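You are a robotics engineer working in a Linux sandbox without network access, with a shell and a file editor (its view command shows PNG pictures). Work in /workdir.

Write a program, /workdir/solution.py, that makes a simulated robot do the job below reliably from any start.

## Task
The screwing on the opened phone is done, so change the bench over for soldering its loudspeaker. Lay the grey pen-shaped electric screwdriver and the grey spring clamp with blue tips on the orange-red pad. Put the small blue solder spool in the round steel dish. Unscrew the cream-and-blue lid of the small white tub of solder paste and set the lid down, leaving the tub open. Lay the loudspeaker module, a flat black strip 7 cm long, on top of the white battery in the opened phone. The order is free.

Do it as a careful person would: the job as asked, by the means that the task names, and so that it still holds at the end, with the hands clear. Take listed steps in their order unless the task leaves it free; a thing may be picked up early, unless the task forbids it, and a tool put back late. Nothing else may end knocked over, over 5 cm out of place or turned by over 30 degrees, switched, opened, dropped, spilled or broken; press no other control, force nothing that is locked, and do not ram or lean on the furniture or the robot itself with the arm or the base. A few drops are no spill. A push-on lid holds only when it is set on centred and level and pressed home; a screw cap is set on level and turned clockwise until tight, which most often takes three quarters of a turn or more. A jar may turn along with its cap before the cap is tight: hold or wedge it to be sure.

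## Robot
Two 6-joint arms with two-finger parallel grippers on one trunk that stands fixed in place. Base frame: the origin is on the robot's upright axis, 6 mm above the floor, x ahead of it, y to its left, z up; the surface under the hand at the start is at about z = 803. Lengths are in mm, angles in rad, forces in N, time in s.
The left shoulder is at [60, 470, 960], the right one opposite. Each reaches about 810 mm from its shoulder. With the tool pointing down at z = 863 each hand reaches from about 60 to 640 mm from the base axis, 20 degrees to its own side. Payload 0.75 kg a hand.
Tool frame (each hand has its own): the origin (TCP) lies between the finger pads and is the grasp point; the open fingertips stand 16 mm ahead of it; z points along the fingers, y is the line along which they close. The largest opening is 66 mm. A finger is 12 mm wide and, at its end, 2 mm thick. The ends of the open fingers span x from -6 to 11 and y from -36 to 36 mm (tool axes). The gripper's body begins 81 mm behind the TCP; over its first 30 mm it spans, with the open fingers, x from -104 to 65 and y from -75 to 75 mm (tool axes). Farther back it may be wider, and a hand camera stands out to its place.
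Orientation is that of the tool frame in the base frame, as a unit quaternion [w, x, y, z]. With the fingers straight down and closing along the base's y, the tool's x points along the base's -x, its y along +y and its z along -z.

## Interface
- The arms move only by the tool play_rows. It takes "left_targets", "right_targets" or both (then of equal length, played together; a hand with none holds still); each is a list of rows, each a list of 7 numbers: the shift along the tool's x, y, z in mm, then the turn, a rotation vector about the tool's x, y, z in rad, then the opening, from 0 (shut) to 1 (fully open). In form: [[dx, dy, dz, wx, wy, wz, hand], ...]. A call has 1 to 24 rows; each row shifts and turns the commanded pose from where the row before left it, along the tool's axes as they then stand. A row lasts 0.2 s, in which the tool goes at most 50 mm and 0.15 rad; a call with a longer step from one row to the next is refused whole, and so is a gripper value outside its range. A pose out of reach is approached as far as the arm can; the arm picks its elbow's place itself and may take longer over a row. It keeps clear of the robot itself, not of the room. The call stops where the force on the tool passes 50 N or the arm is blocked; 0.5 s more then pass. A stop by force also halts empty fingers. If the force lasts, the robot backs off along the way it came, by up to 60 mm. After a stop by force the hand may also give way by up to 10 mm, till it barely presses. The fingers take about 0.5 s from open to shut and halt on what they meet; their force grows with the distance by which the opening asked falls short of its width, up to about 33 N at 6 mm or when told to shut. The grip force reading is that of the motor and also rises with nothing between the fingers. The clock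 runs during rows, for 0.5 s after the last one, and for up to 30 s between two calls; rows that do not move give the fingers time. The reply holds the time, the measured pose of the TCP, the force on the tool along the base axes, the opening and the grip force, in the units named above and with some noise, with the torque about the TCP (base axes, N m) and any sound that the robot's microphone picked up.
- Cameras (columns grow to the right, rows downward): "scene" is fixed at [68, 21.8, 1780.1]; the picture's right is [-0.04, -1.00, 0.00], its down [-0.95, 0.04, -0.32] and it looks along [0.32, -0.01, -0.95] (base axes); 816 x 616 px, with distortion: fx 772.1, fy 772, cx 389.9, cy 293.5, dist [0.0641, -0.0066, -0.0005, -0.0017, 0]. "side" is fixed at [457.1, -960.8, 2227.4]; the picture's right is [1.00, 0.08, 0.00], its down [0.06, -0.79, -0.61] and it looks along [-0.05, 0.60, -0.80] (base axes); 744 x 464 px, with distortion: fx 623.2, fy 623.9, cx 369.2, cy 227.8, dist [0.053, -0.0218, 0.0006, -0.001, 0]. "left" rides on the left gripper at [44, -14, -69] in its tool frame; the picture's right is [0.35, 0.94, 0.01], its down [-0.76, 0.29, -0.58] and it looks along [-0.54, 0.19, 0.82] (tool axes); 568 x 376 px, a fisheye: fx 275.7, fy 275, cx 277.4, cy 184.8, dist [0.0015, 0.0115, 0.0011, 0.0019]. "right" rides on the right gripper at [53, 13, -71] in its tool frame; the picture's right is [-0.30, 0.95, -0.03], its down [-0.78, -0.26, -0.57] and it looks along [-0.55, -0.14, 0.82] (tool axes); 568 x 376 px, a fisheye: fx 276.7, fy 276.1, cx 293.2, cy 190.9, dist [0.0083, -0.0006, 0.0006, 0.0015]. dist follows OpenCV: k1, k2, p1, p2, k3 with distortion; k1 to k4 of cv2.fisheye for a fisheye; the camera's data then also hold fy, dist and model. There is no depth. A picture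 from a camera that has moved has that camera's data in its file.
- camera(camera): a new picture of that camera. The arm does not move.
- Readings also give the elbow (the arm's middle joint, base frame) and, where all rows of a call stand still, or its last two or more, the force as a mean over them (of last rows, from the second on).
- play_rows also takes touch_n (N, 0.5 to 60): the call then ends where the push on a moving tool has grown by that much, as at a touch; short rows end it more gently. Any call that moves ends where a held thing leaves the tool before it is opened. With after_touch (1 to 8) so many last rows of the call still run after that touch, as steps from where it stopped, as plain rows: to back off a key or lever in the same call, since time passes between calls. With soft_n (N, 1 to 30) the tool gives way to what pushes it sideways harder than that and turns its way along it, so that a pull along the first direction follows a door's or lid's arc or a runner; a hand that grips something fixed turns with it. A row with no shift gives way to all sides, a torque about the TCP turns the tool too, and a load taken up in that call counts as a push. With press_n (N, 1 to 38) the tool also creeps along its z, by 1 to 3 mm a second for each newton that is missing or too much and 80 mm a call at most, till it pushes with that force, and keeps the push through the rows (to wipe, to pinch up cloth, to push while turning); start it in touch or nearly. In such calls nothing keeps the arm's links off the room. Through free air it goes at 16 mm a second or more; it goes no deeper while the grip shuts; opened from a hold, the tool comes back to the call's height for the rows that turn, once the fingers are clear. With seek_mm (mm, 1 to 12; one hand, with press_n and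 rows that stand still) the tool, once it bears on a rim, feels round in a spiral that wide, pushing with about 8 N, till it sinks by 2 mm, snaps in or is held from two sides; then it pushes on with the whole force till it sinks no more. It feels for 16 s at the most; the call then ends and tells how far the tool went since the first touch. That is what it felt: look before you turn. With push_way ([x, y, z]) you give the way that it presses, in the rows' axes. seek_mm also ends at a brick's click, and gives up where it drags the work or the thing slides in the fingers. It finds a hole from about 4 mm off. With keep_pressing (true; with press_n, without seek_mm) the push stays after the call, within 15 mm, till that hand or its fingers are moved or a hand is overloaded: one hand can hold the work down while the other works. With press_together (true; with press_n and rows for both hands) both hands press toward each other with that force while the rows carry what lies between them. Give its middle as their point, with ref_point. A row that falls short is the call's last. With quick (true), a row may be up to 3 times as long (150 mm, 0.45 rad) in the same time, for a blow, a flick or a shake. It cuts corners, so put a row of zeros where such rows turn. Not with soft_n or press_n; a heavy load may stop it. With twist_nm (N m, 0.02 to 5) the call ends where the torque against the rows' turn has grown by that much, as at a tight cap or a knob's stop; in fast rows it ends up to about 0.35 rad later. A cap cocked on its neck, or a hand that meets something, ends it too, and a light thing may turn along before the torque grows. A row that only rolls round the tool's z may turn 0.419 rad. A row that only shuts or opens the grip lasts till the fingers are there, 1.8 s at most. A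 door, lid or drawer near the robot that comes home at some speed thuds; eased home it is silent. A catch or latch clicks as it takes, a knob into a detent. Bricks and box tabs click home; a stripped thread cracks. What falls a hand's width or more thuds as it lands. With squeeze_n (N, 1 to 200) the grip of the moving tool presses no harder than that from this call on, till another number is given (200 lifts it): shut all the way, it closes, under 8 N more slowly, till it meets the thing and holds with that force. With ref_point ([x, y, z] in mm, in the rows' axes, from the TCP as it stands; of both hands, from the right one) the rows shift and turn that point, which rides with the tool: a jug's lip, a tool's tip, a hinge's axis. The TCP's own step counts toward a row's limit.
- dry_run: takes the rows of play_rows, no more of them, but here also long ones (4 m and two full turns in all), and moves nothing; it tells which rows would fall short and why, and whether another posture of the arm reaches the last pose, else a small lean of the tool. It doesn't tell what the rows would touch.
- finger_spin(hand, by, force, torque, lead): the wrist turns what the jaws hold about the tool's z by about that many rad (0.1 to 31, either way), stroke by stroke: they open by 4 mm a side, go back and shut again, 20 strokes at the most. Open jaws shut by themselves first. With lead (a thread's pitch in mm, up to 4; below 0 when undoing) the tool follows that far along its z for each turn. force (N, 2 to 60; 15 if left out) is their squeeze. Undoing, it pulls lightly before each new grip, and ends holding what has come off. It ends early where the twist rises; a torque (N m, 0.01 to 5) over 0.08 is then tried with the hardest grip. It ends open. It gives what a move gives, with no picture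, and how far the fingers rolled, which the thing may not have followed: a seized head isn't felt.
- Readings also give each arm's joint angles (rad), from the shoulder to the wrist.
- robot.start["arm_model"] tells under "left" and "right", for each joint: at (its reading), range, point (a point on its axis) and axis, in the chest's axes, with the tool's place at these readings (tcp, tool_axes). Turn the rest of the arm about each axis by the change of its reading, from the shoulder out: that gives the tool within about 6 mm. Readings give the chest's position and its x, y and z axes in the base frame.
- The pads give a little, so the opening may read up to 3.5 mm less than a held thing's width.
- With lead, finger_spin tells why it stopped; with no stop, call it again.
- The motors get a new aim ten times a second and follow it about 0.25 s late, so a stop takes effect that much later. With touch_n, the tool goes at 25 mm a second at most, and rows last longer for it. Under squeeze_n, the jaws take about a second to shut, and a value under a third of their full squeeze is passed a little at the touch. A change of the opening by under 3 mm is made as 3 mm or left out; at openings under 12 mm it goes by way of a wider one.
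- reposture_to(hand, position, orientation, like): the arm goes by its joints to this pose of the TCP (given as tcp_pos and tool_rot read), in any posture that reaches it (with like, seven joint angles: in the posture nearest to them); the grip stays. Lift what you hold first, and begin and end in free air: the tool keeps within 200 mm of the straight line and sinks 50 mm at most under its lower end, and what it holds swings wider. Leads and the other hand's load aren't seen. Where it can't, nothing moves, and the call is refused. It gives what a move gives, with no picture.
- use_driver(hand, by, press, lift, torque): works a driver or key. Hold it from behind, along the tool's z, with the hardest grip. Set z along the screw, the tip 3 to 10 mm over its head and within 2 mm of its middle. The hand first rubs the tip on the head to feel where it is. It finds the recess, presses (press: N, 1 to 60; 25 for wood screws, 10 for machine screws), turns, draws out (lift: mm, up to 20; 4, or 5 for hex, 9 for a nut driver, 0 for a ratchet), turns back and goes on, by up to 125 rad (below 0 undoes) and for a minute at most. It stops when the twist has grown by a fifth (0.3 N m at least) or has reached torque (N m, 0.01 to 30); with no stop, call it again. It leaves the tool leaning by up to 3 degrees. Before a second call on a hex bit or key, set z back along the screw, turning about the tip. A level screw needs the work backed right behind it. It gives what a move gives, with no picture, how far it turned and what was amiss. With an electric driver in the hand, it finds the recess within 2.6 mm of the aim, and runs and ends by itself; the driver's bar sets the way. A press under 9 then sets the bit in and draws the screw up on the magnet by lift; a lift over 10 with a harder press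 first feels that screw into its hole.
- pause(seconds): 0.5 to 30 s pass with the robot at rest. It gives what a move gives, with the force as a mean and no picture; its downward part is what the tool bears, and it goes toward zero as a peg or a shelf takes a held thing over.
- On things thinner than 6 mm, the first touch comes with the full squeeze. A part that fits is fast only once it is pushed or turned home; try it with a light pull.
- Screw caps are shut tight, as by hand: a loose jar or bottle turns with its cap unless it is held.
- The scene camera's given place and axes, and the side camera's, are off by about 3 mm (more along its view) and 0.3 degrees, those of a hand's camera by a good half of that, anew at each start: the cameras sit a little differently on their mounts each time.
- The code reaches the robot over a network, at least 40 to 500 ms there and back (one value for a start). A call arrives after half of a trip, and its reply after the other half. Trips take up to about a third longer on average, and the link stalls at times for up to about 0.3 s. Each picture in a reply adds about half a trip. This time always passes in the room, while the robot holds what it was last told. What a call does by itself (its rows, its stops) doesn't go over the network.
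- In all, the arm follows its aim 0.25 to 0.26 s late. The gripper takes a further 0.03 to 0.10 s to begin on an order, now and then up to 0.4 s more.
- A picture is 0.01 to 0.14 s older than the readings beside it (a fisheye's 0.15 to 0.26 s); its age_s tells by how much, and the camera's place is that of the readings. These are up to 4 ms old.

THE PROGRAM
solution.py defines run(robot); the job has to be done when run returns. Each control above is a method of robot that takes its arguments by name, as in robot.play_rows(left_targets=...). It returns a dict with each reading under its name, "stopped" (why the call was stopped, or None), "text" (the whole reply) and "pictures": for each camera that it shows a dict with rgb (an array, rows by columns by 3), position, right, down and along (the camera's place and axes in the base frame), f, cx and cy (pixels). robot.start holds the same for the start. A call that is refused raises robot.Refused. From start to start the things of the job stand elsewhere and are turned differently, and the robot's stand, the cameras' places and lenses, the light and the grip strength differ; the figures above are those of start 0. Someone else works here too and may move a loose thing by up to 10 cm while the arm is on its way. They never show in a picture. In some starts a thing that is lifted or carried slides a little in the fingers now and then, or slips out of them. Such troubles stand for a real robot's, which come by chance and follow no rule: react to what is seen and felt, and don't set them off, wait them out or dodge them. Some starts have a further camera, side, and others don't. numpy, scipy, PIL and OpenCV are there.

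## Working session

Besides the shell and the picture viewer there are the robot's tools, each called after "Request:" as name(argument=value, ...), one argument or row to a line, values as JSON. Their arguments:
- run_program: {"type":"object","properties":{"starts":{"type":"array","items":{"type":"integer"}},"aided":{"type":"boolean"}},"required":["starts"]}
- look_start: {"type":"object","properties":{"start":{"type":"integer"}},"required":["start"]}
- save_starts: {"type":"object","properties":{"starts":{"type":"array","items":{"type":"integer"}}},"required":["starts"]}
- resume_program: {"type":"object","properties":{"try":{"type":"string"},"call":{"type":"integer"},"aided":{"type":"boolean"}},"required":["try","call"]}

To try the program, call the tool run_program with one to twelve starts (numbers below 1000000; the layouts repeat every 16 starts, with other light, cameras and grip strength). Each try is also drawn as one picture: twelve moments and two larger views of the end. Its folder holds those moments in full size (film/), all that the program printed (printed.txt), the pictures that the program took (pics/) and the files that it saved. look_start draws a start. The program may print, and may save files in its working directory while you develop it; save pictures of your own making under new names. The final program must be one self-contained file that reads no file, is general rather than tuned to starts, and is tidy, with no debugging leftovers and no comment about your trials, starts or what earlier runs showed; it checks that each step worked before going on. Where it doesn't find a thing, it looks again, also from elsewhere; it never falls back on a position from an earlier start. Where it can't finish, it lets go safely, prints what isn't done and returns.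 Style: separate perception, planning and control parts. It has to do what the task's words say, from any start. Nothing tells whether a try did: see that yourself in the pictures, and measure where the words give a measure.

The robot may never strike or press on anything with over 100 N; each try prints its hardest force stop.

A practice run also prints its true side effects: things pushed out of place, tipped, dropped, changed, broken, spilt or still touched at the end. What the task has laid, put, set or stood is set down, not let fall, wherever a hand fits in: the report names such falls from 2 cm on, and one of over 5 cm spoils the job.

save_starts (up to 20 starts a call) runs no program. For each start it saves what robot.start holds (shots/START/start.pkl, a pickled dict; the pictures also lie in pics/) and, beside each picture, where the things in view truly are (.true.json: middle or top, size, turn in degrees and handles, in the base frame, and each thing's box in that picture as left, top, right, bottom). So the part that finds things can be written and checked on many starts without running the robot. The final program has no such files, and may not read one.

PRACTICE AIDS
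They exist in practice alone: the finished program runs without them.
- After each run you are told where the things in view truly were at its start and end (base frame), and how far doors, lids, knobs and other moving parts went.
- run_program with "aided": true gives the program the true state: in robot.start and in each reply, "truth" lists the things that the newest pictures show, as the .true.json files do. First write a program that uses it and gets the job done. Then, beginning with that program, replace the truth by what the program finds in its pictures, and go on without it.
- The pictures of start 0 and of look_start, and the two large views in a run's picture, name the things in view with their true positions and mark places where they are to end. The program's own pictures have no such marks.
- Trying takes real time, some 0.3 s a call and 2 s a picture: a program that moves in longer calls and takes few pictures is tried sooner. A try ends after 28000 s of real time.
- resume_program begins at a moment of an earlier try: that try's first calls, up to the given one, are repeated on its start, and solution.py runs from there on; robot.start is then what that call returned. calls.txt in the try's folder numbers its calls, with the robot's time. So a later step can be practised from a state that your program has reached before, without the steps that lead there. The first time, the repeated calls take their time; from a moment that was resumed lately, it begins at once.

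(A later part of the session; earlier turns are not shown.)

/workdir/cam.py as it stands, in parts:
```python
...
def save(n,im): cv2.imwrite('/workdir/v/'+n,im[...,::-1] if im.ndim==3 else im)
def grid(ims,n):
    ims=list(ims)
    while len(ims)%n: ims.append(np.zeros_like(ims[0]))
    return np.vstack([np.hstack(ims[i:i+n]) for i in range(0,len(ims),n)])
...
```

Request:
run_program(
  starts=[124,125,126,127,128,129,130,131,132,133,134,135],
)

```text
start 124: the program ran to its end; ended at 514 s after 193 calls; force stops 0; side effects: none; picture: runs/045_start124/film.png
truly, at the start (base frame, mm): electric screwdriver middle [381.0, -138.0, 825.0], turned -87.0 degrees; heat pad middle [523.0, -75.0, 831.0], turned -95.0 degrees; solder spool middle [318.0, 86.0, 829.0], turned -99.0 degrees; parts dish top [353.0, 321.0, 817.0], turned -96.0 degrees; solder paste tub middle [353.0, 160.0, 824.0], turned -99.0 degrees; loudspeaker module middle [364.0, 48.0, 817.0], turned -5.0 degrees; phone battery middle [328.0, -44.0, 823.0], turned -91.0 degrees; spring clamp middle [313.0, -278.0, 821.0], turned -5.0 degrees; red test probe middle [393.0, 40.0, 1041.0], turned 91.0 degrees; tub lid middle [353.0, 160.0, 835.0], turned -99.0 degrees; plastic washer middle [404.0, 150.0, 817.0], turned -83.0 degrees; small circuit board middle [410.0, 103.0, 816.0], turned -24.0 degrees; loosen button middle [383.0, -151.0, 835.0], slid to -0.0 (shut 0.0, open 1.0); tighten button middle [382.0, -134.0, 835.0], slid to -0.0 (shut 0.0, open 1.0); hex bolt middle [440.0, 166.0, 821.0], turned -87.0 degrees; wire offcut middle [408.0, 217.0, 816.0], turned -129.0 degrees
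truly, at the end (base frame, mm): electric screwdriver middle [516.0, -74.0, 842.0], turned -140.0 degrees; heat pad middle [524.0, -74.0, 831.0], turned -95.0 degrees; solder spool middle [365.0, 320.0, 834.0], turned -87.0 degrees; parts dish top [355.0, 321.0, 817.0], turned -96.0 degrees; solder paste tub middle [353.0, 161.0, 824.0], turned -99.0 degrees; loudspeaker module middle [325.0, -42.0, 827.0], turned -90.0 degrees; phone battery middle [326.0, -44.0, 823.0], turned -91.0 degrees; spring clamp middle [541.0, -111.0, 838.0], turned 40.0 degrees; alcohol sprayer middle [300.0, -441.0, 832.0], turned -3.0 degrees; spray trigger middle [280.0, -485.0, 827.0], turned to -0.0 degrees (shut 0.0, open 22.0); long driver bit middle [267.0, -380.0, 817.0], turned -41.0 degrees; cotton bud middle [289.0, -372.0, 817.0], turned -32.0 degrees; orange pliers middle [387.0, -540.0, 819.0], turned -9.0 degrees; pliers arm middle [392.0, -551.0, 819.0], turned to -0.0 degrees (shut 0.0, open 28.0); white cable middle [415.0, -412.0, 820.0]; yellow toothbrush middle [376.0, -357.0, 821.0], turned -13.0 degrees
truly, parts that move: loosen button slides from 0 (shut) to 1 (open) mm: -0 at the start, -0 to -0 on the way, -0 at the end; tighten button slides from 0 (shut) to 1 (open) mm: -0 at the start, -0 to -0 on the way, -0 at the end; screwdriver bit turns from 0 (shut) to 360 (open) degrees: -0 at the start, -0 to -0 on the way, -0 at the end; spray trigger turns from 0 (shut) to 22 (open) degrees: -0 at the start, -0 to -0 on the way, -0 at the end; pliers arm turns from 0 (shut) to 28 (open) degrees: -0 at the start, -0 to -0 on the way, -0 at the end; sprung jaw slides from 0 (shut) to 16 (open) mm: -0 at the start, -0 to -0 on the way, -0 at the end; clamp arm turns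 from 0 (shut) to 26 (open) degrees: -0 at the start, -0 to -0 on the way, -0 at the end; tweezers leg turns from 0 (shut) to 4 (open) degrees: -0 at the start, -0 to -0 on the way, -0 at the end
The bench is changed over.

start 125: the program ran to its end; ended at 566 s after 213 calls; force stops 0; side effects: none; picture: runs/045_start125/film.png
truly, at the start (base frame, mm): electric screwdriver middle [403.0, -48.0, 807.0], turned -78.0 degrees; heat pad middle [530.0, 35.0, 813.0], turned -85.0 degrees; solder spool middle [292.0, 174.0, 811.0], turned 11.0 degrees; parts dish top [311.0, 391.0, 799.0], turned -101.0 degrees; solder paste tub middle [304.0, 248.0, 806.0], turned -91.0 degrees; loudspeaker module middle [357.0, 128.0, 799.0], turned 5.0 degrees; phone battery middle [336.0, 33.0, 805.0], turned -81.0 degrees; spring clamp middle [344.0, -193.0, 803.0], turned 0.0 degrees; red test probe middle [386.0, 125.0, 1019.0], turned 107.0 degrees; microscope head middle [429.0, 137.0, 1145.0], slid to -0.0 (shut -21.0, open 21.0); focus knob middle [509.0, 184.0, 1145.0], turned to -0.0 degrees (shut -150.0, open 150.0); loosen button middle [407.0, -61.0, 816.0], slid to -0.0 (shut 0.0, open 1.0); tighten button middle [403.0, -45.0, 817.0], slid to -0.0 (shut 0.0, open 1.0); lint-free wipe middle [355.0, -135.0, 800.0], its own corners [[308.0, -107.0, 798.0], [319.0, -177.0, 798.0], [402.0, -163.0, 798.0], [391.0, -98.0, 798.0]], 100% lying open; padded envelope middle [344.0, 1.0, 798.0], turned -97.0 degrees; opened phone middle [338.0, 20.0, 805.0], turned -81.0 degrees
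truly, at the end (base frame, mm): electric screwdriver middle [523.0, 29.0, 824.0], turned -130.0 degrees; heat pad middle [531.0, 35.0, 813.0], turned -85.0 degrees; solder spool middle [300.0, 391.0, 815.0], turned 84.0 degrees; parts dish top [309.0, 394.0, 799.0], turned -100.0 degrees; solder paste tub middle [306.0, 248.0, 806.0], turned -91.0 degrees; loudspeaker module middle [335.0, 32.0, 809.0], turned 98.0 degrees; phone battery middle [335.0, 33.0, 805.0], turned -81.0 degrees; spring clamp middle [558.0, -2.0, 819.0], turned -131.0 degrees; parts dish middle [309.0, 394.0, 808.0], turned -100.0 degrees; spray trigger middle [362.0, -399.0, 809.0], turned to -0.0 degrees (shut 0.0, open 22.0); alcohol sprayer middle [374.0, -354.0, 814.0], turned 6.0 degrees; long driver bit middle [329.0, -328.0, 799.0], turned -29.0 degrees; tub lid middle [300.0, 307.0, 799.0], turned 153.0 degrees; flat screwdriver middle [428.0, 368.0, 823.0], turned -82.0 degrees; pliers arm middle [480.0, -445.0, 802.0], turned to 0.0 degrees (shut 0.0, open 28.0); blank card middle [423.0, 350.0, 798.0], turned -85.0 degrees
truly, parts that move: microscope head slides from -21 (shut) to 21 (open) mm: -0 at the start, -0 to -0 on the way, -0 at the end; focus knob turns from -150 (shut) to 150 (open) degrees: -0 at the start, -0 to -0 on the way, -0 at the end; loosen button slides from 0 (shut) to 1 (open) mm: -0 at the start, -0 to -0 on the way, -0 at the end; tighten button slides from 0 (shut) to 1 (open) mm: -0 at the start, -0 to -0 on the way, -0 at the end; clamp arm turns from 0 (shut) to 26 (open) degrees: -0 at the start, -0 to -0 on the way, -0 at the end; spray trigger turns from 0 (shut) to 22 (open) degrees: -0 at the start, -0 to -0 on the way, -0 at the end; pliers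 arm turns from 0 (shut) to 28 (open) degrees: 0 at the start, 0 to 0 on the way, 0 at the end; sprung jaw slides from 0 (shut) to 15 (open) mm: -0 at the start, -0 to -0 on the way, -0 at the end
Trying to put the solder spool in the dish: stopped in row 16 (left hand): the held thing left the tool; the commanded pose is now the measured one.
Trying to lay the clamp on the pad: stopped in row 5 (right hand): the held thing left the tool; the commanded pose is now the measured one.
The bench is changed over.

start 126: the program ran to its end; ended at 547 s after 200 calls; force stops 0; side effects: none; picture: runs/045_start126/film.png
truly, at the start (base frame, mm): electric screwdriver middle [362.0, -56.0, 744.0], turned -86.0 degrees; heat pad middle [488.0, 5.0, 749.0], turned -93.0 degrees; solder spool middle [319.0, 170.0, 748.0], turned 101.0 degrees; parts dish top [316.0, 324.0, 737.0], turned -78.0 degrees; solder paste tub middle [329.0, 224.0, 743.0], turned -81.0 degrees; loudspeaker module middle [341.0, 112.0, 736.0], turned -3.0 degrees; phone battery middle [310.0, 27.0, 742.0], turned -89.0 degrees; spring clamp middle [289.0, -181.0, 740.0], turned -8.0 degrees; red test probe middle [367.0, 105.0, 939.0], turned 97.0 degrees; opened phone middle [310.0, 15.0, 741.0], turned -89.0 degrees; padded envelope middle [314.0, -3.0, 736.0], turned -104.0 degrees; tighten button middle [362.0, -52.0, 753.0], slid to -0.0 (shut 0.0, open 1.0); loosen button middle [363.0, -68.0, 752.0], slid to -0.0 (shut 0.0, open 1.0); screwdriver bit middle [356.0, 23.0, 745.0], turned to 0.0 degrees (shut 0.0, open 360.0); microscope head middle [408.0, 111.0, 1056.0], slid to -0.0 (shut -19.0, open 19.0); lint-free wipe middle [306.0, -129.0, 737.0], its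 own corners [[267.0, -98.0, 735.0], [269.0, -163.0, 735.0], [346.0, -161.0, 735.0], [345.0, -100.0, 735.0]], 100% lying open
truly, at the end (base frame, mm): electric screwdriver middle [487.0, 6.0, 759.0], turned -141.0 degrees; heat pad middle [488.0, 6.0, 749.0], turned -93.0 degrees; solder spool middle [311.0, 315.0, 752.0], turned 138.0 degrees; parts dish top [315.0, 322.0, 737.0], turned -79.0 degrees; solder paste tub middle [328.0, 225.0, 743.0], turned -81.0 degrees; loudspeaker module middle [308.0, 27.0, 745.0], turned 98.0 degrees; phone battery middle [309.0, 28.0, 742.0], turned -89.0 degrees; spring clamp middle [517.0, -30.0, 755.0], turned -141.0 degrees; 9 V battery middle [405.0, -507.0, 758.0], turned -65.0 degrees; spray trigger middle [280.0, -371.0, 745.0], turned to -0.0 degrees (shut 0.0, open 22.0); pliers arm middle [382.0, -428.0, 739.0], turned to -0.0 degrees (shut 0.0, open 28.0); orange pliers middle [378.0, -418.0, 738.0], turned -8.0 degrees; button middle [380.0, -653.0, 786.0], slid to -0.0 (shut 0.0, open 1.0); alcohol sprayer middle [296.0, -331.0, 750.0], turned -1.0 degrees; parts dish middle [315.0, 322.0, 744.0], turned -79.0 degrees; logic board middle [298.0, -637.0, 736.0], turned -60.0 degrees
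truly, parts that move: tighten button slides from 0 (shut) to 1 (open) mm: -0 at the start, -0 to -0 on the way, -0 at the end; loosen button slides from 0 (shut) to 1 (open) mm: -0 at the start, -0 to -0 on the way, -0 at the end; screwdriver bit turns from 0 (shut) to 360 (open) degrees: 0 at the start, 0 to 0 on the way, 0 at the end; microscope head slides from -19 (shut) to 19 (open) mm: -0 at the start, -0 to -0 on the way, -0 at the end; pliers arm turns from 0 (shut) to 28 (open) degrees: -0 at the start, -0 to -0 on the way, -0 at the end; spray trigger turns from 0 (shut) to 22 (open) degrees: -0 at the start, -0 to -0 on the way, -0 at the end; button slides from 0 (shut) to 1 (open) mm: -0 at the start, -0 to -0 on the way, -0 at the end; sprung jaw slides from 0 (shut) to 14 (open) mm: -0 at the start, -0 to -0 on the way, -0 at the end
The bench is changed over.

start 127: the program ran to its end; ended at 565 s after 191 calls; force stops 0; side effects: none; picture: runs/045_start127/film.png
truly, at the start (base frame, mm): electric screwdriver middle [337.0, -93.0, 757.0], turned -81.0 degrees; heat pad middle [458.0, -22.0, 763.0], turned -88.0 degrees; solder spool middle [268.0, 174.0, 761.0], turned -86.0 degrees; parts dish top [290.0, 304.0, 750.0], turned -96.0 degrees; solder paste tub middle [259.0, 95.0, 757.0], turned -70.0 degrees; loudspeaker module middle [302.0, 73.0, 750.0], turned 2.0 degrees; phone battery middle [279.0, -14.0, 756.0], turned -84.0 degrees; spring clamp middle [275.0, -225.0, 754.0], turned -3.0 degrees; focus knob middle [446.0, 117.0, 1071.0], turned to -0.0 degrees (shut -150.0, open 150.0); red test probe middle [329.0, 68.0, 954.0], turned 98.0 degrees; microscope head middle [369.0, 77.0, 1071.0], slid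 to -0.0 (shut -19.0, open 19.0); flat screwdriver middle [380.0, 291.0, 773.0], turned -85.0 degrees; sprung jaw middle [381.0, 245.0, 761.0], slid to -0.0 (shut 0.0, open 15.0); board holder middle [408.0, 245.0, 758.0], turned -1.0 degrees; plastic block middle [384.0, 189.0, 751.0], turned -88.0 degrees; perforated board middle [422.0, 190.0, 749.0], turned -88.0 degrees
truly, at the end (base frame, mm): electric screwdriver middle [457.0, -33.0, 773.0], turned -140.0 degrees; heat pad middle [460.0, -22.0, 763.0], turned -88.0 degrees; solder spool middle [302.0, 301.0, 764.0], turned -94.0 degrees; parts dish top [294.0, 303.0, 750.0], turned -95.0 degrees; solder paste tub middle [253.0, 94.0, 757.0], turned -71.0 degrees; loudspeaker module middle [274.0, -14.0, 759.0], turned 93.0 degrees; phone battery middle [277.0, -14.0, 756.0], turned -84.0 degrees; spring clamp middle [421.0, -8.0, 770.0], turned -130.0 degrees; spray trigger middle [281.0, -416.0, 760.0], turned to -0.0 degrees (shut 0.0, open 22.0); 9 V battery middle [413.0, -535.0, 772.0], turned -68.0 degrees; alcohol sprayer middle [294.0, -375.0, 764.0], turned 4.0 degrees; pliers arm middle [388.0, -464.0, 752.0], turned to 0.0 degrees (shut 0.0, open 28.0); orange pliers middle [383.0, -455.0, 752.0], turned -3.0 degrees; large USB connector middle [449.0, -438.0, 752.0], turned -12.0 degrees; white cable middle [391.0, -344.0, 756.0]; parts dish middle [294.0, 303.0, 757.0], turned -95.0 degrees
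truly, parts that move: focus knob turns from -150 (shut) to 150 (open) degrees: -0 at the start, -0 to -0 on the way, -0 at the end; microscope head slides from -19 (shut) to 19 (open) mm: -0 at the start, -0 to -0 on the way, -0 at the end; sprung jaw slides from 0 (shut) to 15 (open) mm: -0 at the start, -0 to -0 on the way, -0 at the end; tighten button slides from 0 (shut) to 1 (open) mm: -0 at the start, -0 to -0 on the way, -0 at the end; loosen button slides from 0 (shut) to 1 (open) mm: -0 at the start, -0 to -0 on the way, -0 at the end; screwdriver bit turns from 0 (shut) to 360 (open) degrees: 0 at the start, 0 to 0 on the way, 0 at the end; spray trigger turns from 0 (shut) to 22 (open) degrees: -0 at the start, -0 to -0 on the way, -0 at the end; pliers arm turns from 0 (shut) to 28 (open) degrees: 0 at the start, 0 to 0 on the way, 0 at the end
The bench is changed over.

start 128: the program ran to its end; ended at 538 s after 199 calls; force stops 0; side effects: none; picture: runs/045_start128/film.png
truly, at the start (base frame, mm): electric screwdriver middle [413.0, -95.0, 812.0], turned -80.0 degrees; heat pad middle [545.0, -15.0, 819.0], turned -87.0 degrees; solder spool middle [339.0, 233.0, 816.0], turned -147.0 degrees; parts dish top [338.0, 329.0, 805.0], turned -74.0 degrees; solder paste tub middle [358.0, 116.0, 812.0], turned -82.0 degrees; loudspeaker module middle [373.0, 86.0, 805.0], turned 3.0 degrees; phone battery middle [349.0, -10.0, 810.0], turned -84.0 degrees; spring clamp middle [348.0, -240.0, 810.0], turned -2.0 degrees; red test probe middle [402.0, 81.0, 1027.0], turned 108.0 degrees; microscope head middle [446.0, 92.0, 1156.0], slid to -0.0 (shut -21.0, open 21.0); tub lid middle [358.0, 116.0, 823.0], turned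 -82.0 degrees; plastic washer middle [382.0, 183.0, 804.0], turned -69.0 degrees; focus knob middle [529.0, 137.0, 1156.0], turned to -0.0 degrees (shut -150.0, open 150.0); small circuit board middle [402.0, 155.0, 804.0], turned -33.0 degrees; hex bolt middle [404.0, 212.0, 809.0], turned -78.0 degrees; wire offcut middle [388.0, 243.0, 804.0], turned -103.0 degrees
truly, at the end (base frame, mm): electric screwdriver middle [543.0, -32.0, 829.0], turned -140.0 degrees; heat pad middle [545.0, -15.0, 819.0], turned -87.0 degrees; solder spool middle [348.0, 317.0, 821.0], turned -144.0 degrees; parts dish top [342.0, 325.0, 805.0], turned -75.0 degrees; solder paste tub middle [360.0, 139.0, 812.0], turned -82.0 degrees; loudspeaker module middle [346.0, -8.0, 815.0], turned -83.0 degrees; phone battery middle [347.0, -10.0, 810.0], turned -84.0 degrees; spring clamp middle [514.0, -1.0, 827.0], turned -150.0 degrees; spray trigger middle [358.0, -449.0, 815.0], turned to -0.0 degrees (shut 0.0, open 22.0); alcohol sprayer middle [372.0, -403.0, 820.0], turned 4.0 degrees; long driver bit middle [332.0, -347.0, 805.0], turned -34.0 degrees; parts dish middle [342.0, 325.0, 813.0], turned -75.0 degrees; cotton bud middle [353.0, -336.0, 805.0], turned -25.0 degrees; pliers arm middle [476.0, -500.0, 807.0], turned to -0.0 degrees (shut 0.0, open 28.0); orange pliers middle [470.0, -489.0, 807.0], turned -2.0 degrees; 9 V battery middle [500.0, -596.0, 828.0], turned -88.0 degrees
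truly, parts that move: microscope head slides from -21 (shut) to 21 (open) mm: -0 at the start, -0 to -0 on the way, -0 at the end; focus knob turns from -150 (shut) to 150 (open) degrees: -0 at the start, -0 to -0 on the way, -0 at the end; tighten button slides from 0 (shut) to 1 (open) mm: -0 at the start, -0 to -0 on the way, -0 at the end; screwdriver bit turns from 0 (shut) to 360 (open) degrees: -0 at the start, -0 to -0 on the way, -0 at the end; loosen button slides from 0 (shut) to 1 (open) mm: -0 at the start, -0 to -0 on the way, -0 at the end; spray trigger turns from 0 (shut) to 22 (open) degrees: -0 at the start, -0 to -0 on the way, -0 at the end; pliers arm turns from 0 (shut) to 28 (open) degrees: -0 at the start, -0 to -0 on the way, -0 at the end; sprung jaw slides from 0 (shut) to 15 (open) mm: -0 at the start, -0 to -0 on the way, -0 at the end
The bench is changed over.

start 129: the program ran to its end; ended at 606 s after 209 calls; force stops 0; side effects: none; picture: runs/045_start129/film.png
truly, at the start (base frame, mm): electric screwdriver middle [338.0, -78.0, 783.0], turned -85.0 degrees; heat pad middle [472.0, -12.0, 789.0], turned -93.0 degrees; solder spool middle [302.0, 230.0, 787.0], turned 52.0 degrees; parts dish top [318.0, 340.0, 776.0], turned -105.0 degrees; solder paste tub middle [305.0, 172.0, 783.0], turned -96.0 degrees; loudspeaker module middle [315.0, 100.0, 776.0], turned -3.0 degrees; phone battery middle [283.0, 10.0, 781.0], turned -90.0 degrees; spring clamp middle [263.0, -216.0, 780.0], turned -3.0 degrees; red test probe middle [343.0, 93.0, 990.0], turned 101.0 degrees; microscope head middle [386.0, 99.0, 1114.0], slid to -0.0 (shut -20.0, open 20.0); tighten button middle [339.0, -74.0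, 793.0], slid to -0.0 (shut 0.0, open 1.0); loosen button middle [340.0, -90.0, 793.0], slid to -0.0 (shut 0.0, open 1.0); heat-shrink sleeve middle [413.0, -96.0, 795.0], turned -132.0 degrees; screwdriver bit middle [331.0, 5.0, 784.0], turned to 0.0 degrees (shut 0.0, open 360.0); flat screwdriver middle [414.0, 323.0, 799.0], turned -89.0 degrees; focus knob middle [470.0, 135.0, 1114.0], turned to -0.0 degrees (shut -150.0, open 150.0)
truly, at the end (base frame, mm): electric screwdriver middle [465.0, -7.0, 800.0], turned -141.0 degrees; heat pad middle [472.0, -12.0, 789.0], turned -93.0 degrees; solder spool middle [312.0, 338.0, 791.0], turned 86.0 degrees; parts dish top [320.0, 338.0, 776.0], turned -105.0 degrees; solder paste tub middle [306.0, 172.0, 783.0], turned -96.0 degrees; loudspeaker module middle [282.0, 11.0, 785.0], turned 91.0 degrees; phone battery middle [283.0, 10.0, 781.0], turned -90.0 degrees; spring clamp middle [488.0, -40.0, 796.0], turned 41.0 degrees; 9 V battery middle [376.0, -554.0, 799.0], turned -93.0 degrees; spray trigger middle [252.0, -412.0, 784.0], turned to -0.0 degrees (shut 0.0, open 22.0); pliers arm middle [363.0, -472.0, 778.0], turned to 0.0 degrees (shut 0.0, open 28.0); orange pliers middle [358.0, -461.0, 778.0], turned -7.0 degrees; alcohol sprayer middle [268.0, -369.0, 788.0], turned 0.0 degrees; parts dish middle [320.0, 338.0, 784.0], turned -105.0 degrees; large USB connector middle [437.0, -430.0, 778.0], turned -22.0 degrees; cotton bud middle [240.0, -338.0, 776.0], turned -70.0 degrees
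truly, parts that move: microscope head slides from -20 (shut) to 20 (open) mm: -0 at the start, -0 to -0 on the way, -0 at the end; tighten button slides from 0 (shut) to 1 (open) mm: -0 at the start, -0 to -0 on the way, -0 at the end; loosen button slides from 0 (shut) to 1 (open) mm: -0 at the start, -0 to -0 on the way, -0 at the end; screwdriver bit turns from 0 (shut) to 360 (open) degrees: 0 at the start, 0 to 0 on the way, 0 at the end; focus knob turns from -150 (shut) to 150 (open) degrees: -0 at the start, -0 to -0 on the way, -0 at the end; pliers arm turns from 0 (shut) to 28 (open) degrees: 0 at the start, 0 to 0 on the way, 0 at the end; spray trigger turns from 0 (shut) to 22 (open) degrees: -0 at the start, -0 to -0 on the way, -0 at the end; sprung jaw slides from 0 (shut) to 15 (open) mm: -0 at the start, -0 to -0 on the way, -0 at the end
Trying to lay the screwdriver on the pad: stopped in row 9 (right hand): the held thing left the tool; the commanded pose is now the measured one.
Trying to lay the clamp on the pad: stopped in row 5 (right hand): the held thing left the tool; the commanded pose is now the measured one.
The bench is changed over.

start 130: the program ran to its end; ended at 485 s after 187 calls; force stops 0; side effects: none; picture: runs/045_start130/film.png
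truly, at the start (base frame, mm): electric screwdriver middle [372.0, -131.0, 749.0], turned -79.0 degrees; heat pad middle [492.0, -55.0, 755.0], turned -87.0 degrees; solder spool middle [315.0, 94.0, 753.0], turned 77.0 degrees; parts dish top [301.0, 259.0, 742.0], turned -79.0 degrees; solder paste tub middle [301.0, 140.0, 749.0], turned -81.0 degrees; loudspeaker module middle [332.0, 34.0, 742.0], turned 3.0 degrees; phone battery middle [312.0, -53.0, 747.0], turned -83.0 degrees; spring clamp middle [315.0, -264.0, 746.0], turned -1.0 degrees; focus knob middle [475.0, 83.0, 1064.0], turned to -0.0 degrees (shut -150.0, open 150.0); flat screwdriver middle [404.0, 256.0, 765.0], turned -83.0 degrees; red test probe middle [360.0, 31.0, 946.0], turned 113.0 degrees; microscope head middle [400.0, 41.0, 1064.0], slid to -0.0 (shut -19.0, open 19.0); sprung jaw middle [408.0, 210.0, 752.0], slid to -0.0 (shut 0.0, open 14.0); board holder middle [433.0, 210.0, 749.0], turned 1.0 degrees; blank card middle [399.0, 238.0, 741.0], turned -87.0 degrees; red jumper lead middle [456.0, 295.0, 744.0]
truly, at the end (base frame, mm): electric screwdriver middle [488.0, -54.0, 765.0], turned -140.0 degrees; heat pad middle [492.0, -55.0, 755.0], turned -87.0 degrees; solder spool middle [293.0, 251.0, 757.0], turned 126.0 degrees; parts dish top [300.0, 257.0, 742.0], turned -77.0 degrees; solder paste tub middle [300.0, 139.0, 749.0], turned -81.0 degrees; loudspeaker module middle [314.0, -47.0, 751.0], turned -51.0 degrees; phone battery middle [313.0, -52.0, 747.0], turned -83.0 degrees; spring clamp middle [515.0, -82.0, 761.0], turned 39.0 degrees; spray trigger middle [327.0, -455.0, 751.0], turned to -0.0 degrees (shut 0.0, open 22.0); alcohol sprayer middle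 [339.0, -413.0, 756.0], turned 5.0 degrees; long driver bit middle [301.0, -363.0, 742.0], turned -33.0 degrees; cotton bud middle [320.0, -352.0, 742.0], turned -24.0 degrees; orange pliers middle [430.0, -491.0, 744.0], turned -1.0 degrees; pliers arm middle [436.0, -501.0, 745.0], turned to -0.0 degrees (shut 0.0, open 28.0); white cable middle [425.0, -379.0, 746.0]; 9 V battery middle [470.0, -580.0, 764.0], turned -93.0 degrees
truly, parts that move: focus knob turns from -150 (shut) to 150 (open) degrees: -0 at the start, -0 to -0 on the way, -0 at the end; microscope head slides from -19 (shut) to 19 (open) mm: -0 at the start, -0 to -0 on the way, -0 at the end; sprung jaw slides from 0 (shut) to 14 (open) mm: -0 at the start, -0 to -0 on the way, -0 at the end; loosen button slides from 0 (shut) to 1 (open) mm: -0 at the start, -0 to -0 on the way, -0 at the end; tighten button slides from 0 (shut) to 1 (open) mm: -0 at the start, -0 to -0 on the way, -0 at the end; clamp arm turns from 0 (shut) to 26 (open) degrees: -0 at the start, -0 to -0 on the way, -0 at the end; spray trigger turns from 0 (shut) to 22 (open) degrees: -0 at the start, -0 to -0 on the way, -0 at the end; pliers arm turns from 0 (shut) to 28 (open) degrees: -0 at the start, -0 to -0 on the way, -0 at the end
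The bench is changed over.

start 131: the program ran to its end; ended at 594 s after 198 calls; force stops 0; side effects: none; picture: runs/045_start131/film.png
truly, at the start (base frame, mm): electric screwdriver middle [367.0, -111.0, 824.0], turned -84.0 degrees; heat pad middle [504.0, -40.0, 830.0], turned -92.0 degrees; solder spool middle [321.0, 208.0, 828.0], turned 47.0 degrees; parts dish top [314.0, 340.0, 816.0], turned -79.0 degrees; solder paste tub middle [316.0, 132.0, 823.0], turned -100.0 degrees; loudspeaker module middle [339.0, 73.0, 816.0], turned -2.0 degrees; phone battery middle [308.0, -22.0, 822.0], turned -88.0 degrees; spring clamp middle [296.0, -256.0, 820.0], turned -10.0 degrees; red test probe middle [368.0, 66.0, 1039.0], turned 102.0 degrees; tighten button middle [368.0, -108.0, 834.0], slid to -0.0 (shut 0.0, open 1.0); loosen button middle [369.0, -125.0, 834.0], slid to -0.0 (shut 0.0, open 1.0); hex bolt middle [408.0, 194.0, 821.0], turned -84.0 degrees; plastic washer middle [373.0, 176.0, 816.0], turned 101.0 degrees; tub lid middle [316.0, 132.0, 834.0], turned -100.0 degrees; wire offcut middle [380.0, 203.0, 815.0], turned -136.0 degrees; flat screwdriver middle [438.0, 308.0, 841.0], turned -88.0 degrees
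truly, at the end (base frame, mm): electric screwdriver middle [514.0, -52.0, 840.0], turned -131.0 degrees; heat pad middle [505.0, -40.0, 830.0], turned -92.0 degrees; solder spool middle [306.0, 344.0, 832.0], turned 49.0 degrees; parts dish top [314.0, 340.0, 816.0], turned -80.0 degrees; solder paste tub middle [314.0, 129.0, 823.0], turned -101.0 degrees; loudspeaker module middle [307.0, -23.0, 826.0], turned 89.0 degrees; phone battery middle [306.0, -22.0, 822.0], turned -88.0 degrees; spring clamp middle [469.0, -37.0, 838.0], turned -122.0 degrees; spray trigger middle [287.0, -461.0, 826.0], turned to -0.0 degrees (shut 0.0, open 22.0); alcohol sprayer middle [304.0, -417.0, 831.0], turned 0.0 degrees; orange pliers middle [396.0, -510.0, 819.0], turned -6.0 degrees; pliers arm middle [401.0, -521.0, 819.0], turned to -0.0 degrees (shut 0.0, open 28.0); long driver bit middle [268.0, -358.0, 816.0], turned -38.0 degrees; parts dish middle [314.0, 340.0, 825.0], turned -80.0 degrees; cotton bud middle [290.0, -348.0, 816.0], turned -29.0 degrees; 9 V battery middle [418.0, -602.0, 840.0], turned -94.0 degrees
truly, parts that move: tighten button slides from 0 (shut) to 1 (open) mm: -0 at the start, -0 to -0 on the way, -0 at the end; loosen button slides from 0 (shut) to 1 (open) mm: -0 at the start, -0 to -0 on the way, -0 at the end; screwdriver bit turns from 0 (shut) to 360 (open) degrees: -0 at the start, -0 to -0 on the way, -0 at the end; spray trigger turns from 0 (shut) to 22 (open) degrees: -0 at the start, -0 to -0 on the way, -0 at the end; pliers arm turns from 0 (shut) to 28 (open) degrees: -0 at the start, -0 to -0 on the way, -0 at the end; sprung jaw slides from 0 (shut) to 16 (open) mm: -0 at the start, -0 to -0 on the way, -0 at the end;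 clamp arm turns from 0 (shut) to 26 (open) degrees: -0 at the start, -0 to -0 on the way, -0 at the end; tweezers leg turns from 0 (shut) to 4 (open) degrees: -0 at the start, -0 to -0 on the way, -0 at the end
The bench is changed over.

start 132: the program ran to its end; ended at 491 s after 188 calls; force stops 0; side effects: none; picture: runs/045_start132/film.png
truly, at the start (base frame, mm): electric screwdriver middle [376.0, -187.0, 807.0], turned -88.0 degrees; heat pad middle [516.0, -127.0, 813.0], turned -96.0 degrees; solder spool middle [357.0, 62.0, 811.0], turned 37.0 degrees; parts dish top [344.0, 256.0, 800.0], turned -89.0 degrees; solder paste tub middle [352.0, 113.0, 806.0], turned -82.0 degrees; loudspeaker module middle [361.0, -4.0, 799.0], turned -6.0 degrees; phone battery middle [324.0, -94.0, 805.0], turned -92.0 degrees; spring clamp middle [302.0, -323.0, 804.0], turned -8.0 degrees; red test probe middle [390.0, -12.0, 1020.0], turned 96.0 degrees; grey test probe middle [501.0, -399.0, 828.0], turned 151.0 degrees; tweezers leg middle [425.0, -362.0, 809.0], turned to -0.0 degrees (shut 0.0, open 4.0); masking tape middle [519.0, -352.0, 807.0], turned -83.0 degrees; stock tag middle [460.0, -306.0, 798.0], turned -96.0 degrees; straight tweezers middle [425.0, -357.0, 809.0], turned -4.0 degrees; microscope head middle [434.0, -8.0, 1147.0], slid to -0.0 (shut -21.0, open 21.0); red flex middle [405.0, -340.0, 798.0], turned -96.0 degrees
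truly, at the end (base frame, mm): electric screwdriver middle [533.0, -126.0, 822.0], turned -129.0 degrees; heat pad middle [516.0, -127.0, 813.0], turned -96.0 degrees; solder spool middle [345.0, 262.0, 815.0], turned 0.0 degrees; parts dish top [344.0, 256.0, 800.0], turned -89.0 degrees; solder paste tub middle [354.0, 111.0, 806.0], turned -82.0 degrees; loudspeaker module middle [327.0, -95.0, 809.0], turned -93.0 degrees; phone battery middle [326.0, -96.0, 805.0], turned -92.0 degrees; spring clamp middle [479.0, -115.0, 821.0], turned 59.0 degrees; alcohol sprayer middle [287.0, -481.0, 812.0], turned -2.0 degrees; spray trigger middle [269.0, -525.0, 808.0], turned to -0.0 degrees (shut 0.0, open 22.0); cotton bud middle [272.0, -465.0, 799.0], turned -64.0 degrees; white cable middle [379.0, -454.0, 803.0]; long driver bit middle [255.0, -417.0, 799.0], turned -46.0 degrees; yellow toothbrush middle [367.0, -402.0, 803.0], turned -14.0 degrees; needle probe middle [388.0, -370.0, 803.0], turned -10.0 degrees; orange pliers middle [376.0, -582.0, 802.0], turned -10.0 degrees
truly, parts that move: tweezers leg turns from 0 (shut) to 4 (open) degrees: -0 at the start, -0 to -0 on the way, -0 at the end; microscope head slides from -21 (shut) to 21 (open) mm: -0 at the start, -0 to -0 on the way, -0 at the end; spray trigger turns from 0 (shut) to 22 (open) degrees: -0 at the start, -0 to -0 on the way, -0 at the end; sprung jaw slides from 0 (shut) to 15 (open) mm: -0 at the start, -0 to -0 on the way, -0 at the end; loosen button slides from 0 (shut) to 1 (open) mm: -0 at the start, -0 to -0 on the way, -0 at the end; tighten button slides from 0 (shut) to 1 (open) mm: -0 at the start, -0 to -0 on the way, -0 at the end; clamp arm turns from 0 (shut) to 26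 (open) degrees: -0 at the start, -0 to -0 on the way, -0 at the end; screwdriver bit turns from 0 (shut) to 360 (open) degrees: 0 at the start, 0 to 0 on the way, 0 at the end
The bench is changed over.

start 133: the program ran to its end; ended at 608 s after 207 calls; force stops 0; side effects: none; picture: runs/045_start133/film.png
truly, at the start (base frame, mm): electric screwdriver middle [445.0, -96.0, 822.0], turned -78.0 degrees; heat pad middle [574.0, -9.0, 828.0], turned -85.0 degrees; solder spool middle [328.0, 130.0, 826.0], turned -9.0 degrees; parts dish top [332.0, 344.0, 814.0], turned -102.0 degrees; solder paste tub middle [375.0, 194.0, 821.0], turned -98.0 degrees; loudspeaker module middle [396.0, 84.0, 814.0], turned 5.0 degrees; phone battery middle [376.0, -13.0, 820.0], turned -81.0 degrees; spring clamp middle [391.0, -249.0, 818.0], turned 0.0 degrees; red test probe middle [426.0, 81.0, 1038.0], turned 110.0 degrees; tighten button middle [445.0, -92.0, 832.0], slid to -0.0 (shut 0.0, open 1.0); loosen button middle [449.0, -109.0, 832.0], slid to -0.0 (shut 0.0, open 1.0); lint-free wipe middle [397.0, -185.0, 815.0], its own corners [[349.0, -157.0, 812.0], [361.0, -228.0, 812.0], [445.0, -213.0, 812.0], [434.0, -146.0, 812.0]], 100% lying open; microscope head middle [470.0, 94.0, 1167.0], slid to -0.0 (shut -21.0, open 21.0); padded envelope middle [385.0, -46.0, 813.0], turned -96.0 degrees; opened phone middle [378.0, -26.0, 820.0], turned -81.0 degrees; screwdriver bit middle [427.0, -11.0, 823.0], turned to 0.0 degrees (shut 0.0, open 360.0)
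truly, at the end (base frame, mm): electric screwdriver middle [567.0, -12.0, 839.0], turned -130.0 degrees; heat pad middle [574.0, -9.0, 828.0], turned -85.0 degrees; solder spool middle [334.0, 353.0, 830.0], turned 2.0 degrees; parts dish top [332.0, 344.0, 814.0], turned -102.0 degrees; solder paste tub middle [376.0, 193.0, 821.0], turned -99.0 degrees; loudspeaker module middle [377.0, -12.0, 824.0], turned -77.0 degrees; phone battery middle [375.0, -13.0, 820.0], turned -81.0 degrees; spring clamp middle [605.0, -46.0, 835.0], turned -132.0 degrees; spray trigger middle [390.0, -461.0, 824.0], turned to -0.0 degrees (shut 0.0, open 22.0); alcohol sprayer middle [387.0, -414.0, 829.0], turned 24.0 degrees; parts dish middle [332.0, 344.0, 823.0], turned -102.0 degrees; cotton bud middle [395.0, -340.0, 814.0], turned -23.0 degrees; thin rubber ring middle [360.0, -284.0, 813.0], turned -85.0 degrees; orange pliers middle [520.0, -489.0, 816.0], turned 1.0 degrees; pliers arm middle [526.0, -500.0, 817.0], turned to -0.0 degrees (shut 0.0, open 28.0); blank card middle [463.0, 310.0, 812.0], turned -85.0 degrees
truly, parts that move: tighten button slides from 0 (shut) to 1 (open) mm: -0 at the start, -0 to -0 on the way, -0 at the end; loosen button slides from 0 (shut) to 1 (open) mm: -0 at the start, -0 to -0 on the way, -0 at the end; microscope head slides from -21 (shut) to 21 (open) mm: -0 at the start, -0 to -0 on the way, -0 at the end; screwdriver bit turns from 0 (shut) to 360 (open) degrees: 0 at the start, 0 to 0 on the way, 0 at the end; clamp arm turns from 0 (shut) to 26 (open) degrees: -0 at the start, -0 to -0 on the way, -0 at the end; spray trigger turns from 0 (shut) to 22 (open) degrees: -0 at the start, -0 to -0 on the way, -0 at the end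; pliers arm turns from 0 (shut) to 28 (open) degrees: -0 at the start, -0 to -0 on the way, -0 at the end; sprung jaw slides from 0 (shut) to 15 (open) mm: -0 at the start, -0 to -0 on the way, -0 at the end
The bench is changed over.

start 134: the program ran to its end; ended at 517 s after 195 calls; force stops 0; side effects: none; picture: runs/045_start134/film.png
truly, at the start (base frame, mm): electric screwdriver middle [383.0, -176.0, 706.0], turned -89.0 degrees; heat pad middle [508.0, -125.0, 712.0], turned -97.0 degrees; solder spool middle [357.0, 57.0, 709.0], turned 78.0 degrees; parts dish top [376.0, 227.0, 699.0], turned -88.0 degrees; solder paste tub middle [348.0, 104.0, 706.0], turned -110.0 degrees; loudspeaker module middle [373.0, -14.0, 699.0], turned -7.0 degrees; phone battery middle [339.0, -93.0, 704.0], turned -93.0 degrees; spring clamp middle [307.0, -291.0, 703.0], turned -11.0 degrees; flat screwdriver middle [477.0, 182.0, 721.0], turned -93.0 degrees; sprung jaw middle [473.0, 138.0, 709.0], slid to -0.0 (shut 0.0, open 14.0); board holder middle [497.0, 134.0, 706.0], turned -9.0 degrees; red test probe middle [398.0, -22.0, 893.0], turned 89.0 degrees; blank card middle [469.0, 167.0, 698.0], turned -97.0 degrees; focus knob middle [515.0, 8.0, 1006.0], turned to -0.0 degrees (shut -150.0, open 150.0); wire offcut middle [411.0, 162.0, 698.0], turned -171.0 degrees; hex bolt middle [409.0, 99.0, 703.0], turned -38.0 degrees
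truly, at the end (base frame, mm): electric screwdriver middle [537.0, -125.0, 719.0], turned -119.0 degrees; heat pad middle [508.0, -125.0, 712.0], turned -97.0 degrees; solder spool middle [368.0, 221.0, 713.0], turned 109.0 degrees; parts dish top [375.0, 224.0, 699.0], turned -89.0 degrees; solder paste tub middle [350.0, 100.0, 706.0], turned -109.0 degrees; loudspeaker module middle [344.0, -90.0, 708.0], turned 83.0 degrees; phone battery middle [338.0, -92.0, 704.0], turned -93.0 degrees; spring clamp middle [473.0, -137.0, 719.0], turned 69.0 degrees; alcohol sprayer middle [289.0, -442.0, 712.0], turned 8.0 degrees; spray trigger middle [279.0, -482.0, 708.0], turned to -0.0 degrees (shut 0.0, open 22.0); orange pliers middle [378.0, -524.0, 701.0], turned -11.0 degrees; pliers arm middle [381.0, -533.0, 701.0], turned to -0.0 degrees (shut 0.0, open 28.0); cotton bud middle [298.0, -375.0, 699.0], turned -34.0 degrees; white cable middle [405.0, -413.0, 702.0]; yellow toothbrush middle [373.0, -364.0, 702.0], turned -15.0 degrees; 9 V battery middle [399.0, -616.0, 720.0], turned -114.0 degrees
truly, parts that move: sprung jaw slides from 0 (shut) to 14 (open) mm: -0 at the start, -0 to -0 on the way, -0 at the end; focus knob turns from -150 (shut) to 150 (open) degrees: -0 at the start, -0 to -0 on the way, -0 at the end; tweezers leg turns from 0 (shut) to 4 (open) degrees: -0 at the start, -0 to -0 on the way, -0 at the end; tweezers leg turns from 0 (shut) to 4 (open) degrees: -0 at the start, -0 to -0 on the way, -0 at the end; spray trigger turns from 0 (shut) to 22 (open) degrees: -0 at the start, -0 to -0 on the way, -0 at the end; pliers arm turns from 0 (shut) to 28 (open) degrees: -0 at the start, -0 to -0 on the way, -0 at the end; loosen button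 slides from 0 (shut) to 1 (open) mm: -0 at the start, -0 to -0 on the way, -0 at the end; tighten button slides from 0 (shut) to 1 (open) mm: -0 at the start, -0 to -0 on the way, -0 at the end
The bench is changed over.

start 135: the program ran to its end; ended at 553 s after 186 calls; force stops 0; side effects: none; picture: runs/045_start135/film.png
truly, at the start (base frame, mm): electric screwdriver middle [388.0, -50.0, 717.0], turned -76.0 degrees; heat pad middle [499.0, 28.0, 723.0], turned -84.0 degrees; solder spool middle [322.0, 142.0, 721.0], turned -167.0 degrees; parts dish top [297.0, 327.0, 711.0], turned -81.0 degrees; solder paste tub middle [304.0, 203.0, 717.0], turned -95.0 degrees; loudspeaker module middle [342.0, 107.0, 710.0], turned 6.0 degrees; phone battery middle [326.0, 21.0, 715.0], turned -80.0 degrees; spring clamp middle [339.0, -182.0, 714.0], turned 2.0 degrees; focus knob middle [477.0, 161.0, 1020.0], turned to -0.0 degrees (shut -150.0, open 150.0); red test probe middle [368.0, 105.0, 907.0], turned 108.0 degrees; microscope head middle [406.0, 117.0, 1020.0], slid to -0.0 (shut -19.0, open 19.0); flat screwdriver middle [400.0, 323.0, 732.0], turned -80.0 degrees; opened phone middle [328.0, 9.0, 715.0], turned -80.0 degrees; tighten button middle [388.0, -47.0, 726.0], slid to -0.0 (shut 0.0, open 1.0); padded envelope middle [334.0, -8.0, 710.0], turned -95.0 degrees; loosen button middle [391.0, -62.0, 726.0], slid to -0.0 (shut 0.0, open 1.0)
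truly, at the end (base frame, mm): electric screwdriver middle [500.0, 29.0, 732.0], turned -129.0 degrees; heat pad middle [500.0, 28.0, 723.0], turned -84.0 degrees; solder spool middle [305.0, 318.0, 726.0], turned -138.0 degrees; parts dish top [299.0, 325.0, 711.0], turned -80.0 degrees; solder paste tub middle [304.0, 204.0, 717.0], turned -95.0 degrees; loudspeaker module middle [320.0, 19.0, 719.0], turned 109.0 degrees; phone battery middle [328.0, 20.0, 715.0], turned -80.0 degrees; spring clamp middle [527.0, -5.0, 728.0], turned -119.0 degrees; spray trigger middle [360.0, -365.0, 719.0], turned to -0.0 degrees (shut 0.0, open 22.0); alcohol sprayer middle [369.0, -324.0, 724.0], turned 8.0 degrees; parts dish middle [299.0, 325.0, 718.0], turned -80.0 degrees; 9 V battery middle [491.0, -471.0, 731.0], turned -69.0 degrees; pliers arm middle [467.0, -403.0, 712.0], turned to -0.0 degrees (shut 0.0, open 28.0); orange pliers middle [461.0, -394.0, 712.0], turned 2.0 degrees; red jumper lead middle [448.0, 364.0, 715.0]; pliers arm middle [475.0, 411.0, 712.0], turned to -0.0 degrees (shut 0.0, open 28.0)
truly, parts that move: focus knob turns from -150 (shut) to 150 (open) degrees: -0 at the start, -0 to -0 on the way, -0 at the end; microscope head slides from -19 (shut) to 19 (open) mm: -0 at the start, -0 to -0 on the way, -0 at the end; tighten button slides from 0 (shut) to 1 (open) mm: -0 at the start, -0 to -0 on the way, -0 at the end; loosen button slides from 0 (shut) to 1 (open) mm: -0 at the start, -0 to -0 on the way, -0 at the end; screwdriver bit turns from 0 (shut) to 360 (open) degrees: 0 at the start, 0 to 0 on the way, 0 at the end; spray trigger turns from 0 (shut) to 22 (open) degrees: -0 at the start, -0 to -0 on the way, -0 at the end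; pliers arm turns from 0 (shut) to 28 (open) degrees: -0 at the start, -0 to -0 on the way, -0 at the end; pliers arm turns from 0 (shut) to 28 (open) degrees: -0 at the start, -0 to -0 on the way, -0 at the end
The bench is changed over.
```

```bash
cd /workdir && cat > ends.py <<'E'
import sys,glob,json,cv2,numpy as np,cam
ims=[]
for d in sorted(glob.glob(f'runs/{sys.argv[1]}_start*')):
    f=sorted(glob.glob(d+'/pics/*_scene.png'))[-1]
    im=cv2.imread(f)[...,::-1].copy()
    a=im.astype(int);m=((a[...,0]>1.7*a[...,1])&(a[...,0]>2.2*a[...,2])&(a[...,0]>120)).astype(np.uint8)
    m=cv2.morphologyEx(m,cv2.MORPH_CLOSE,np.ones((5,5)));m=cv2.morphologyEx(m,cv2.MORPH_OPEN,np.ones((7,7)))
    ys,xs=np.nonzero(m);cx,cy=int(np.median(xs)),int(np.median(ys))
    c=np.pad(im,((400,400),(400,400),(0,0)))[cy+400-60:cy+400+180,cx+400-300:cx+400+100]
    c=cv2.resize(c,(560,336),interpolation=cv2.INTER_CUBIC);cv2.putText(c,d.split('start')[1],(5,20),0,.7,(255,255,0),2);ims.append(c)
cam.save('p.jpg',cam.grid(ims,3))
E
python3 ends.py 045
```

```text
(no output)
```

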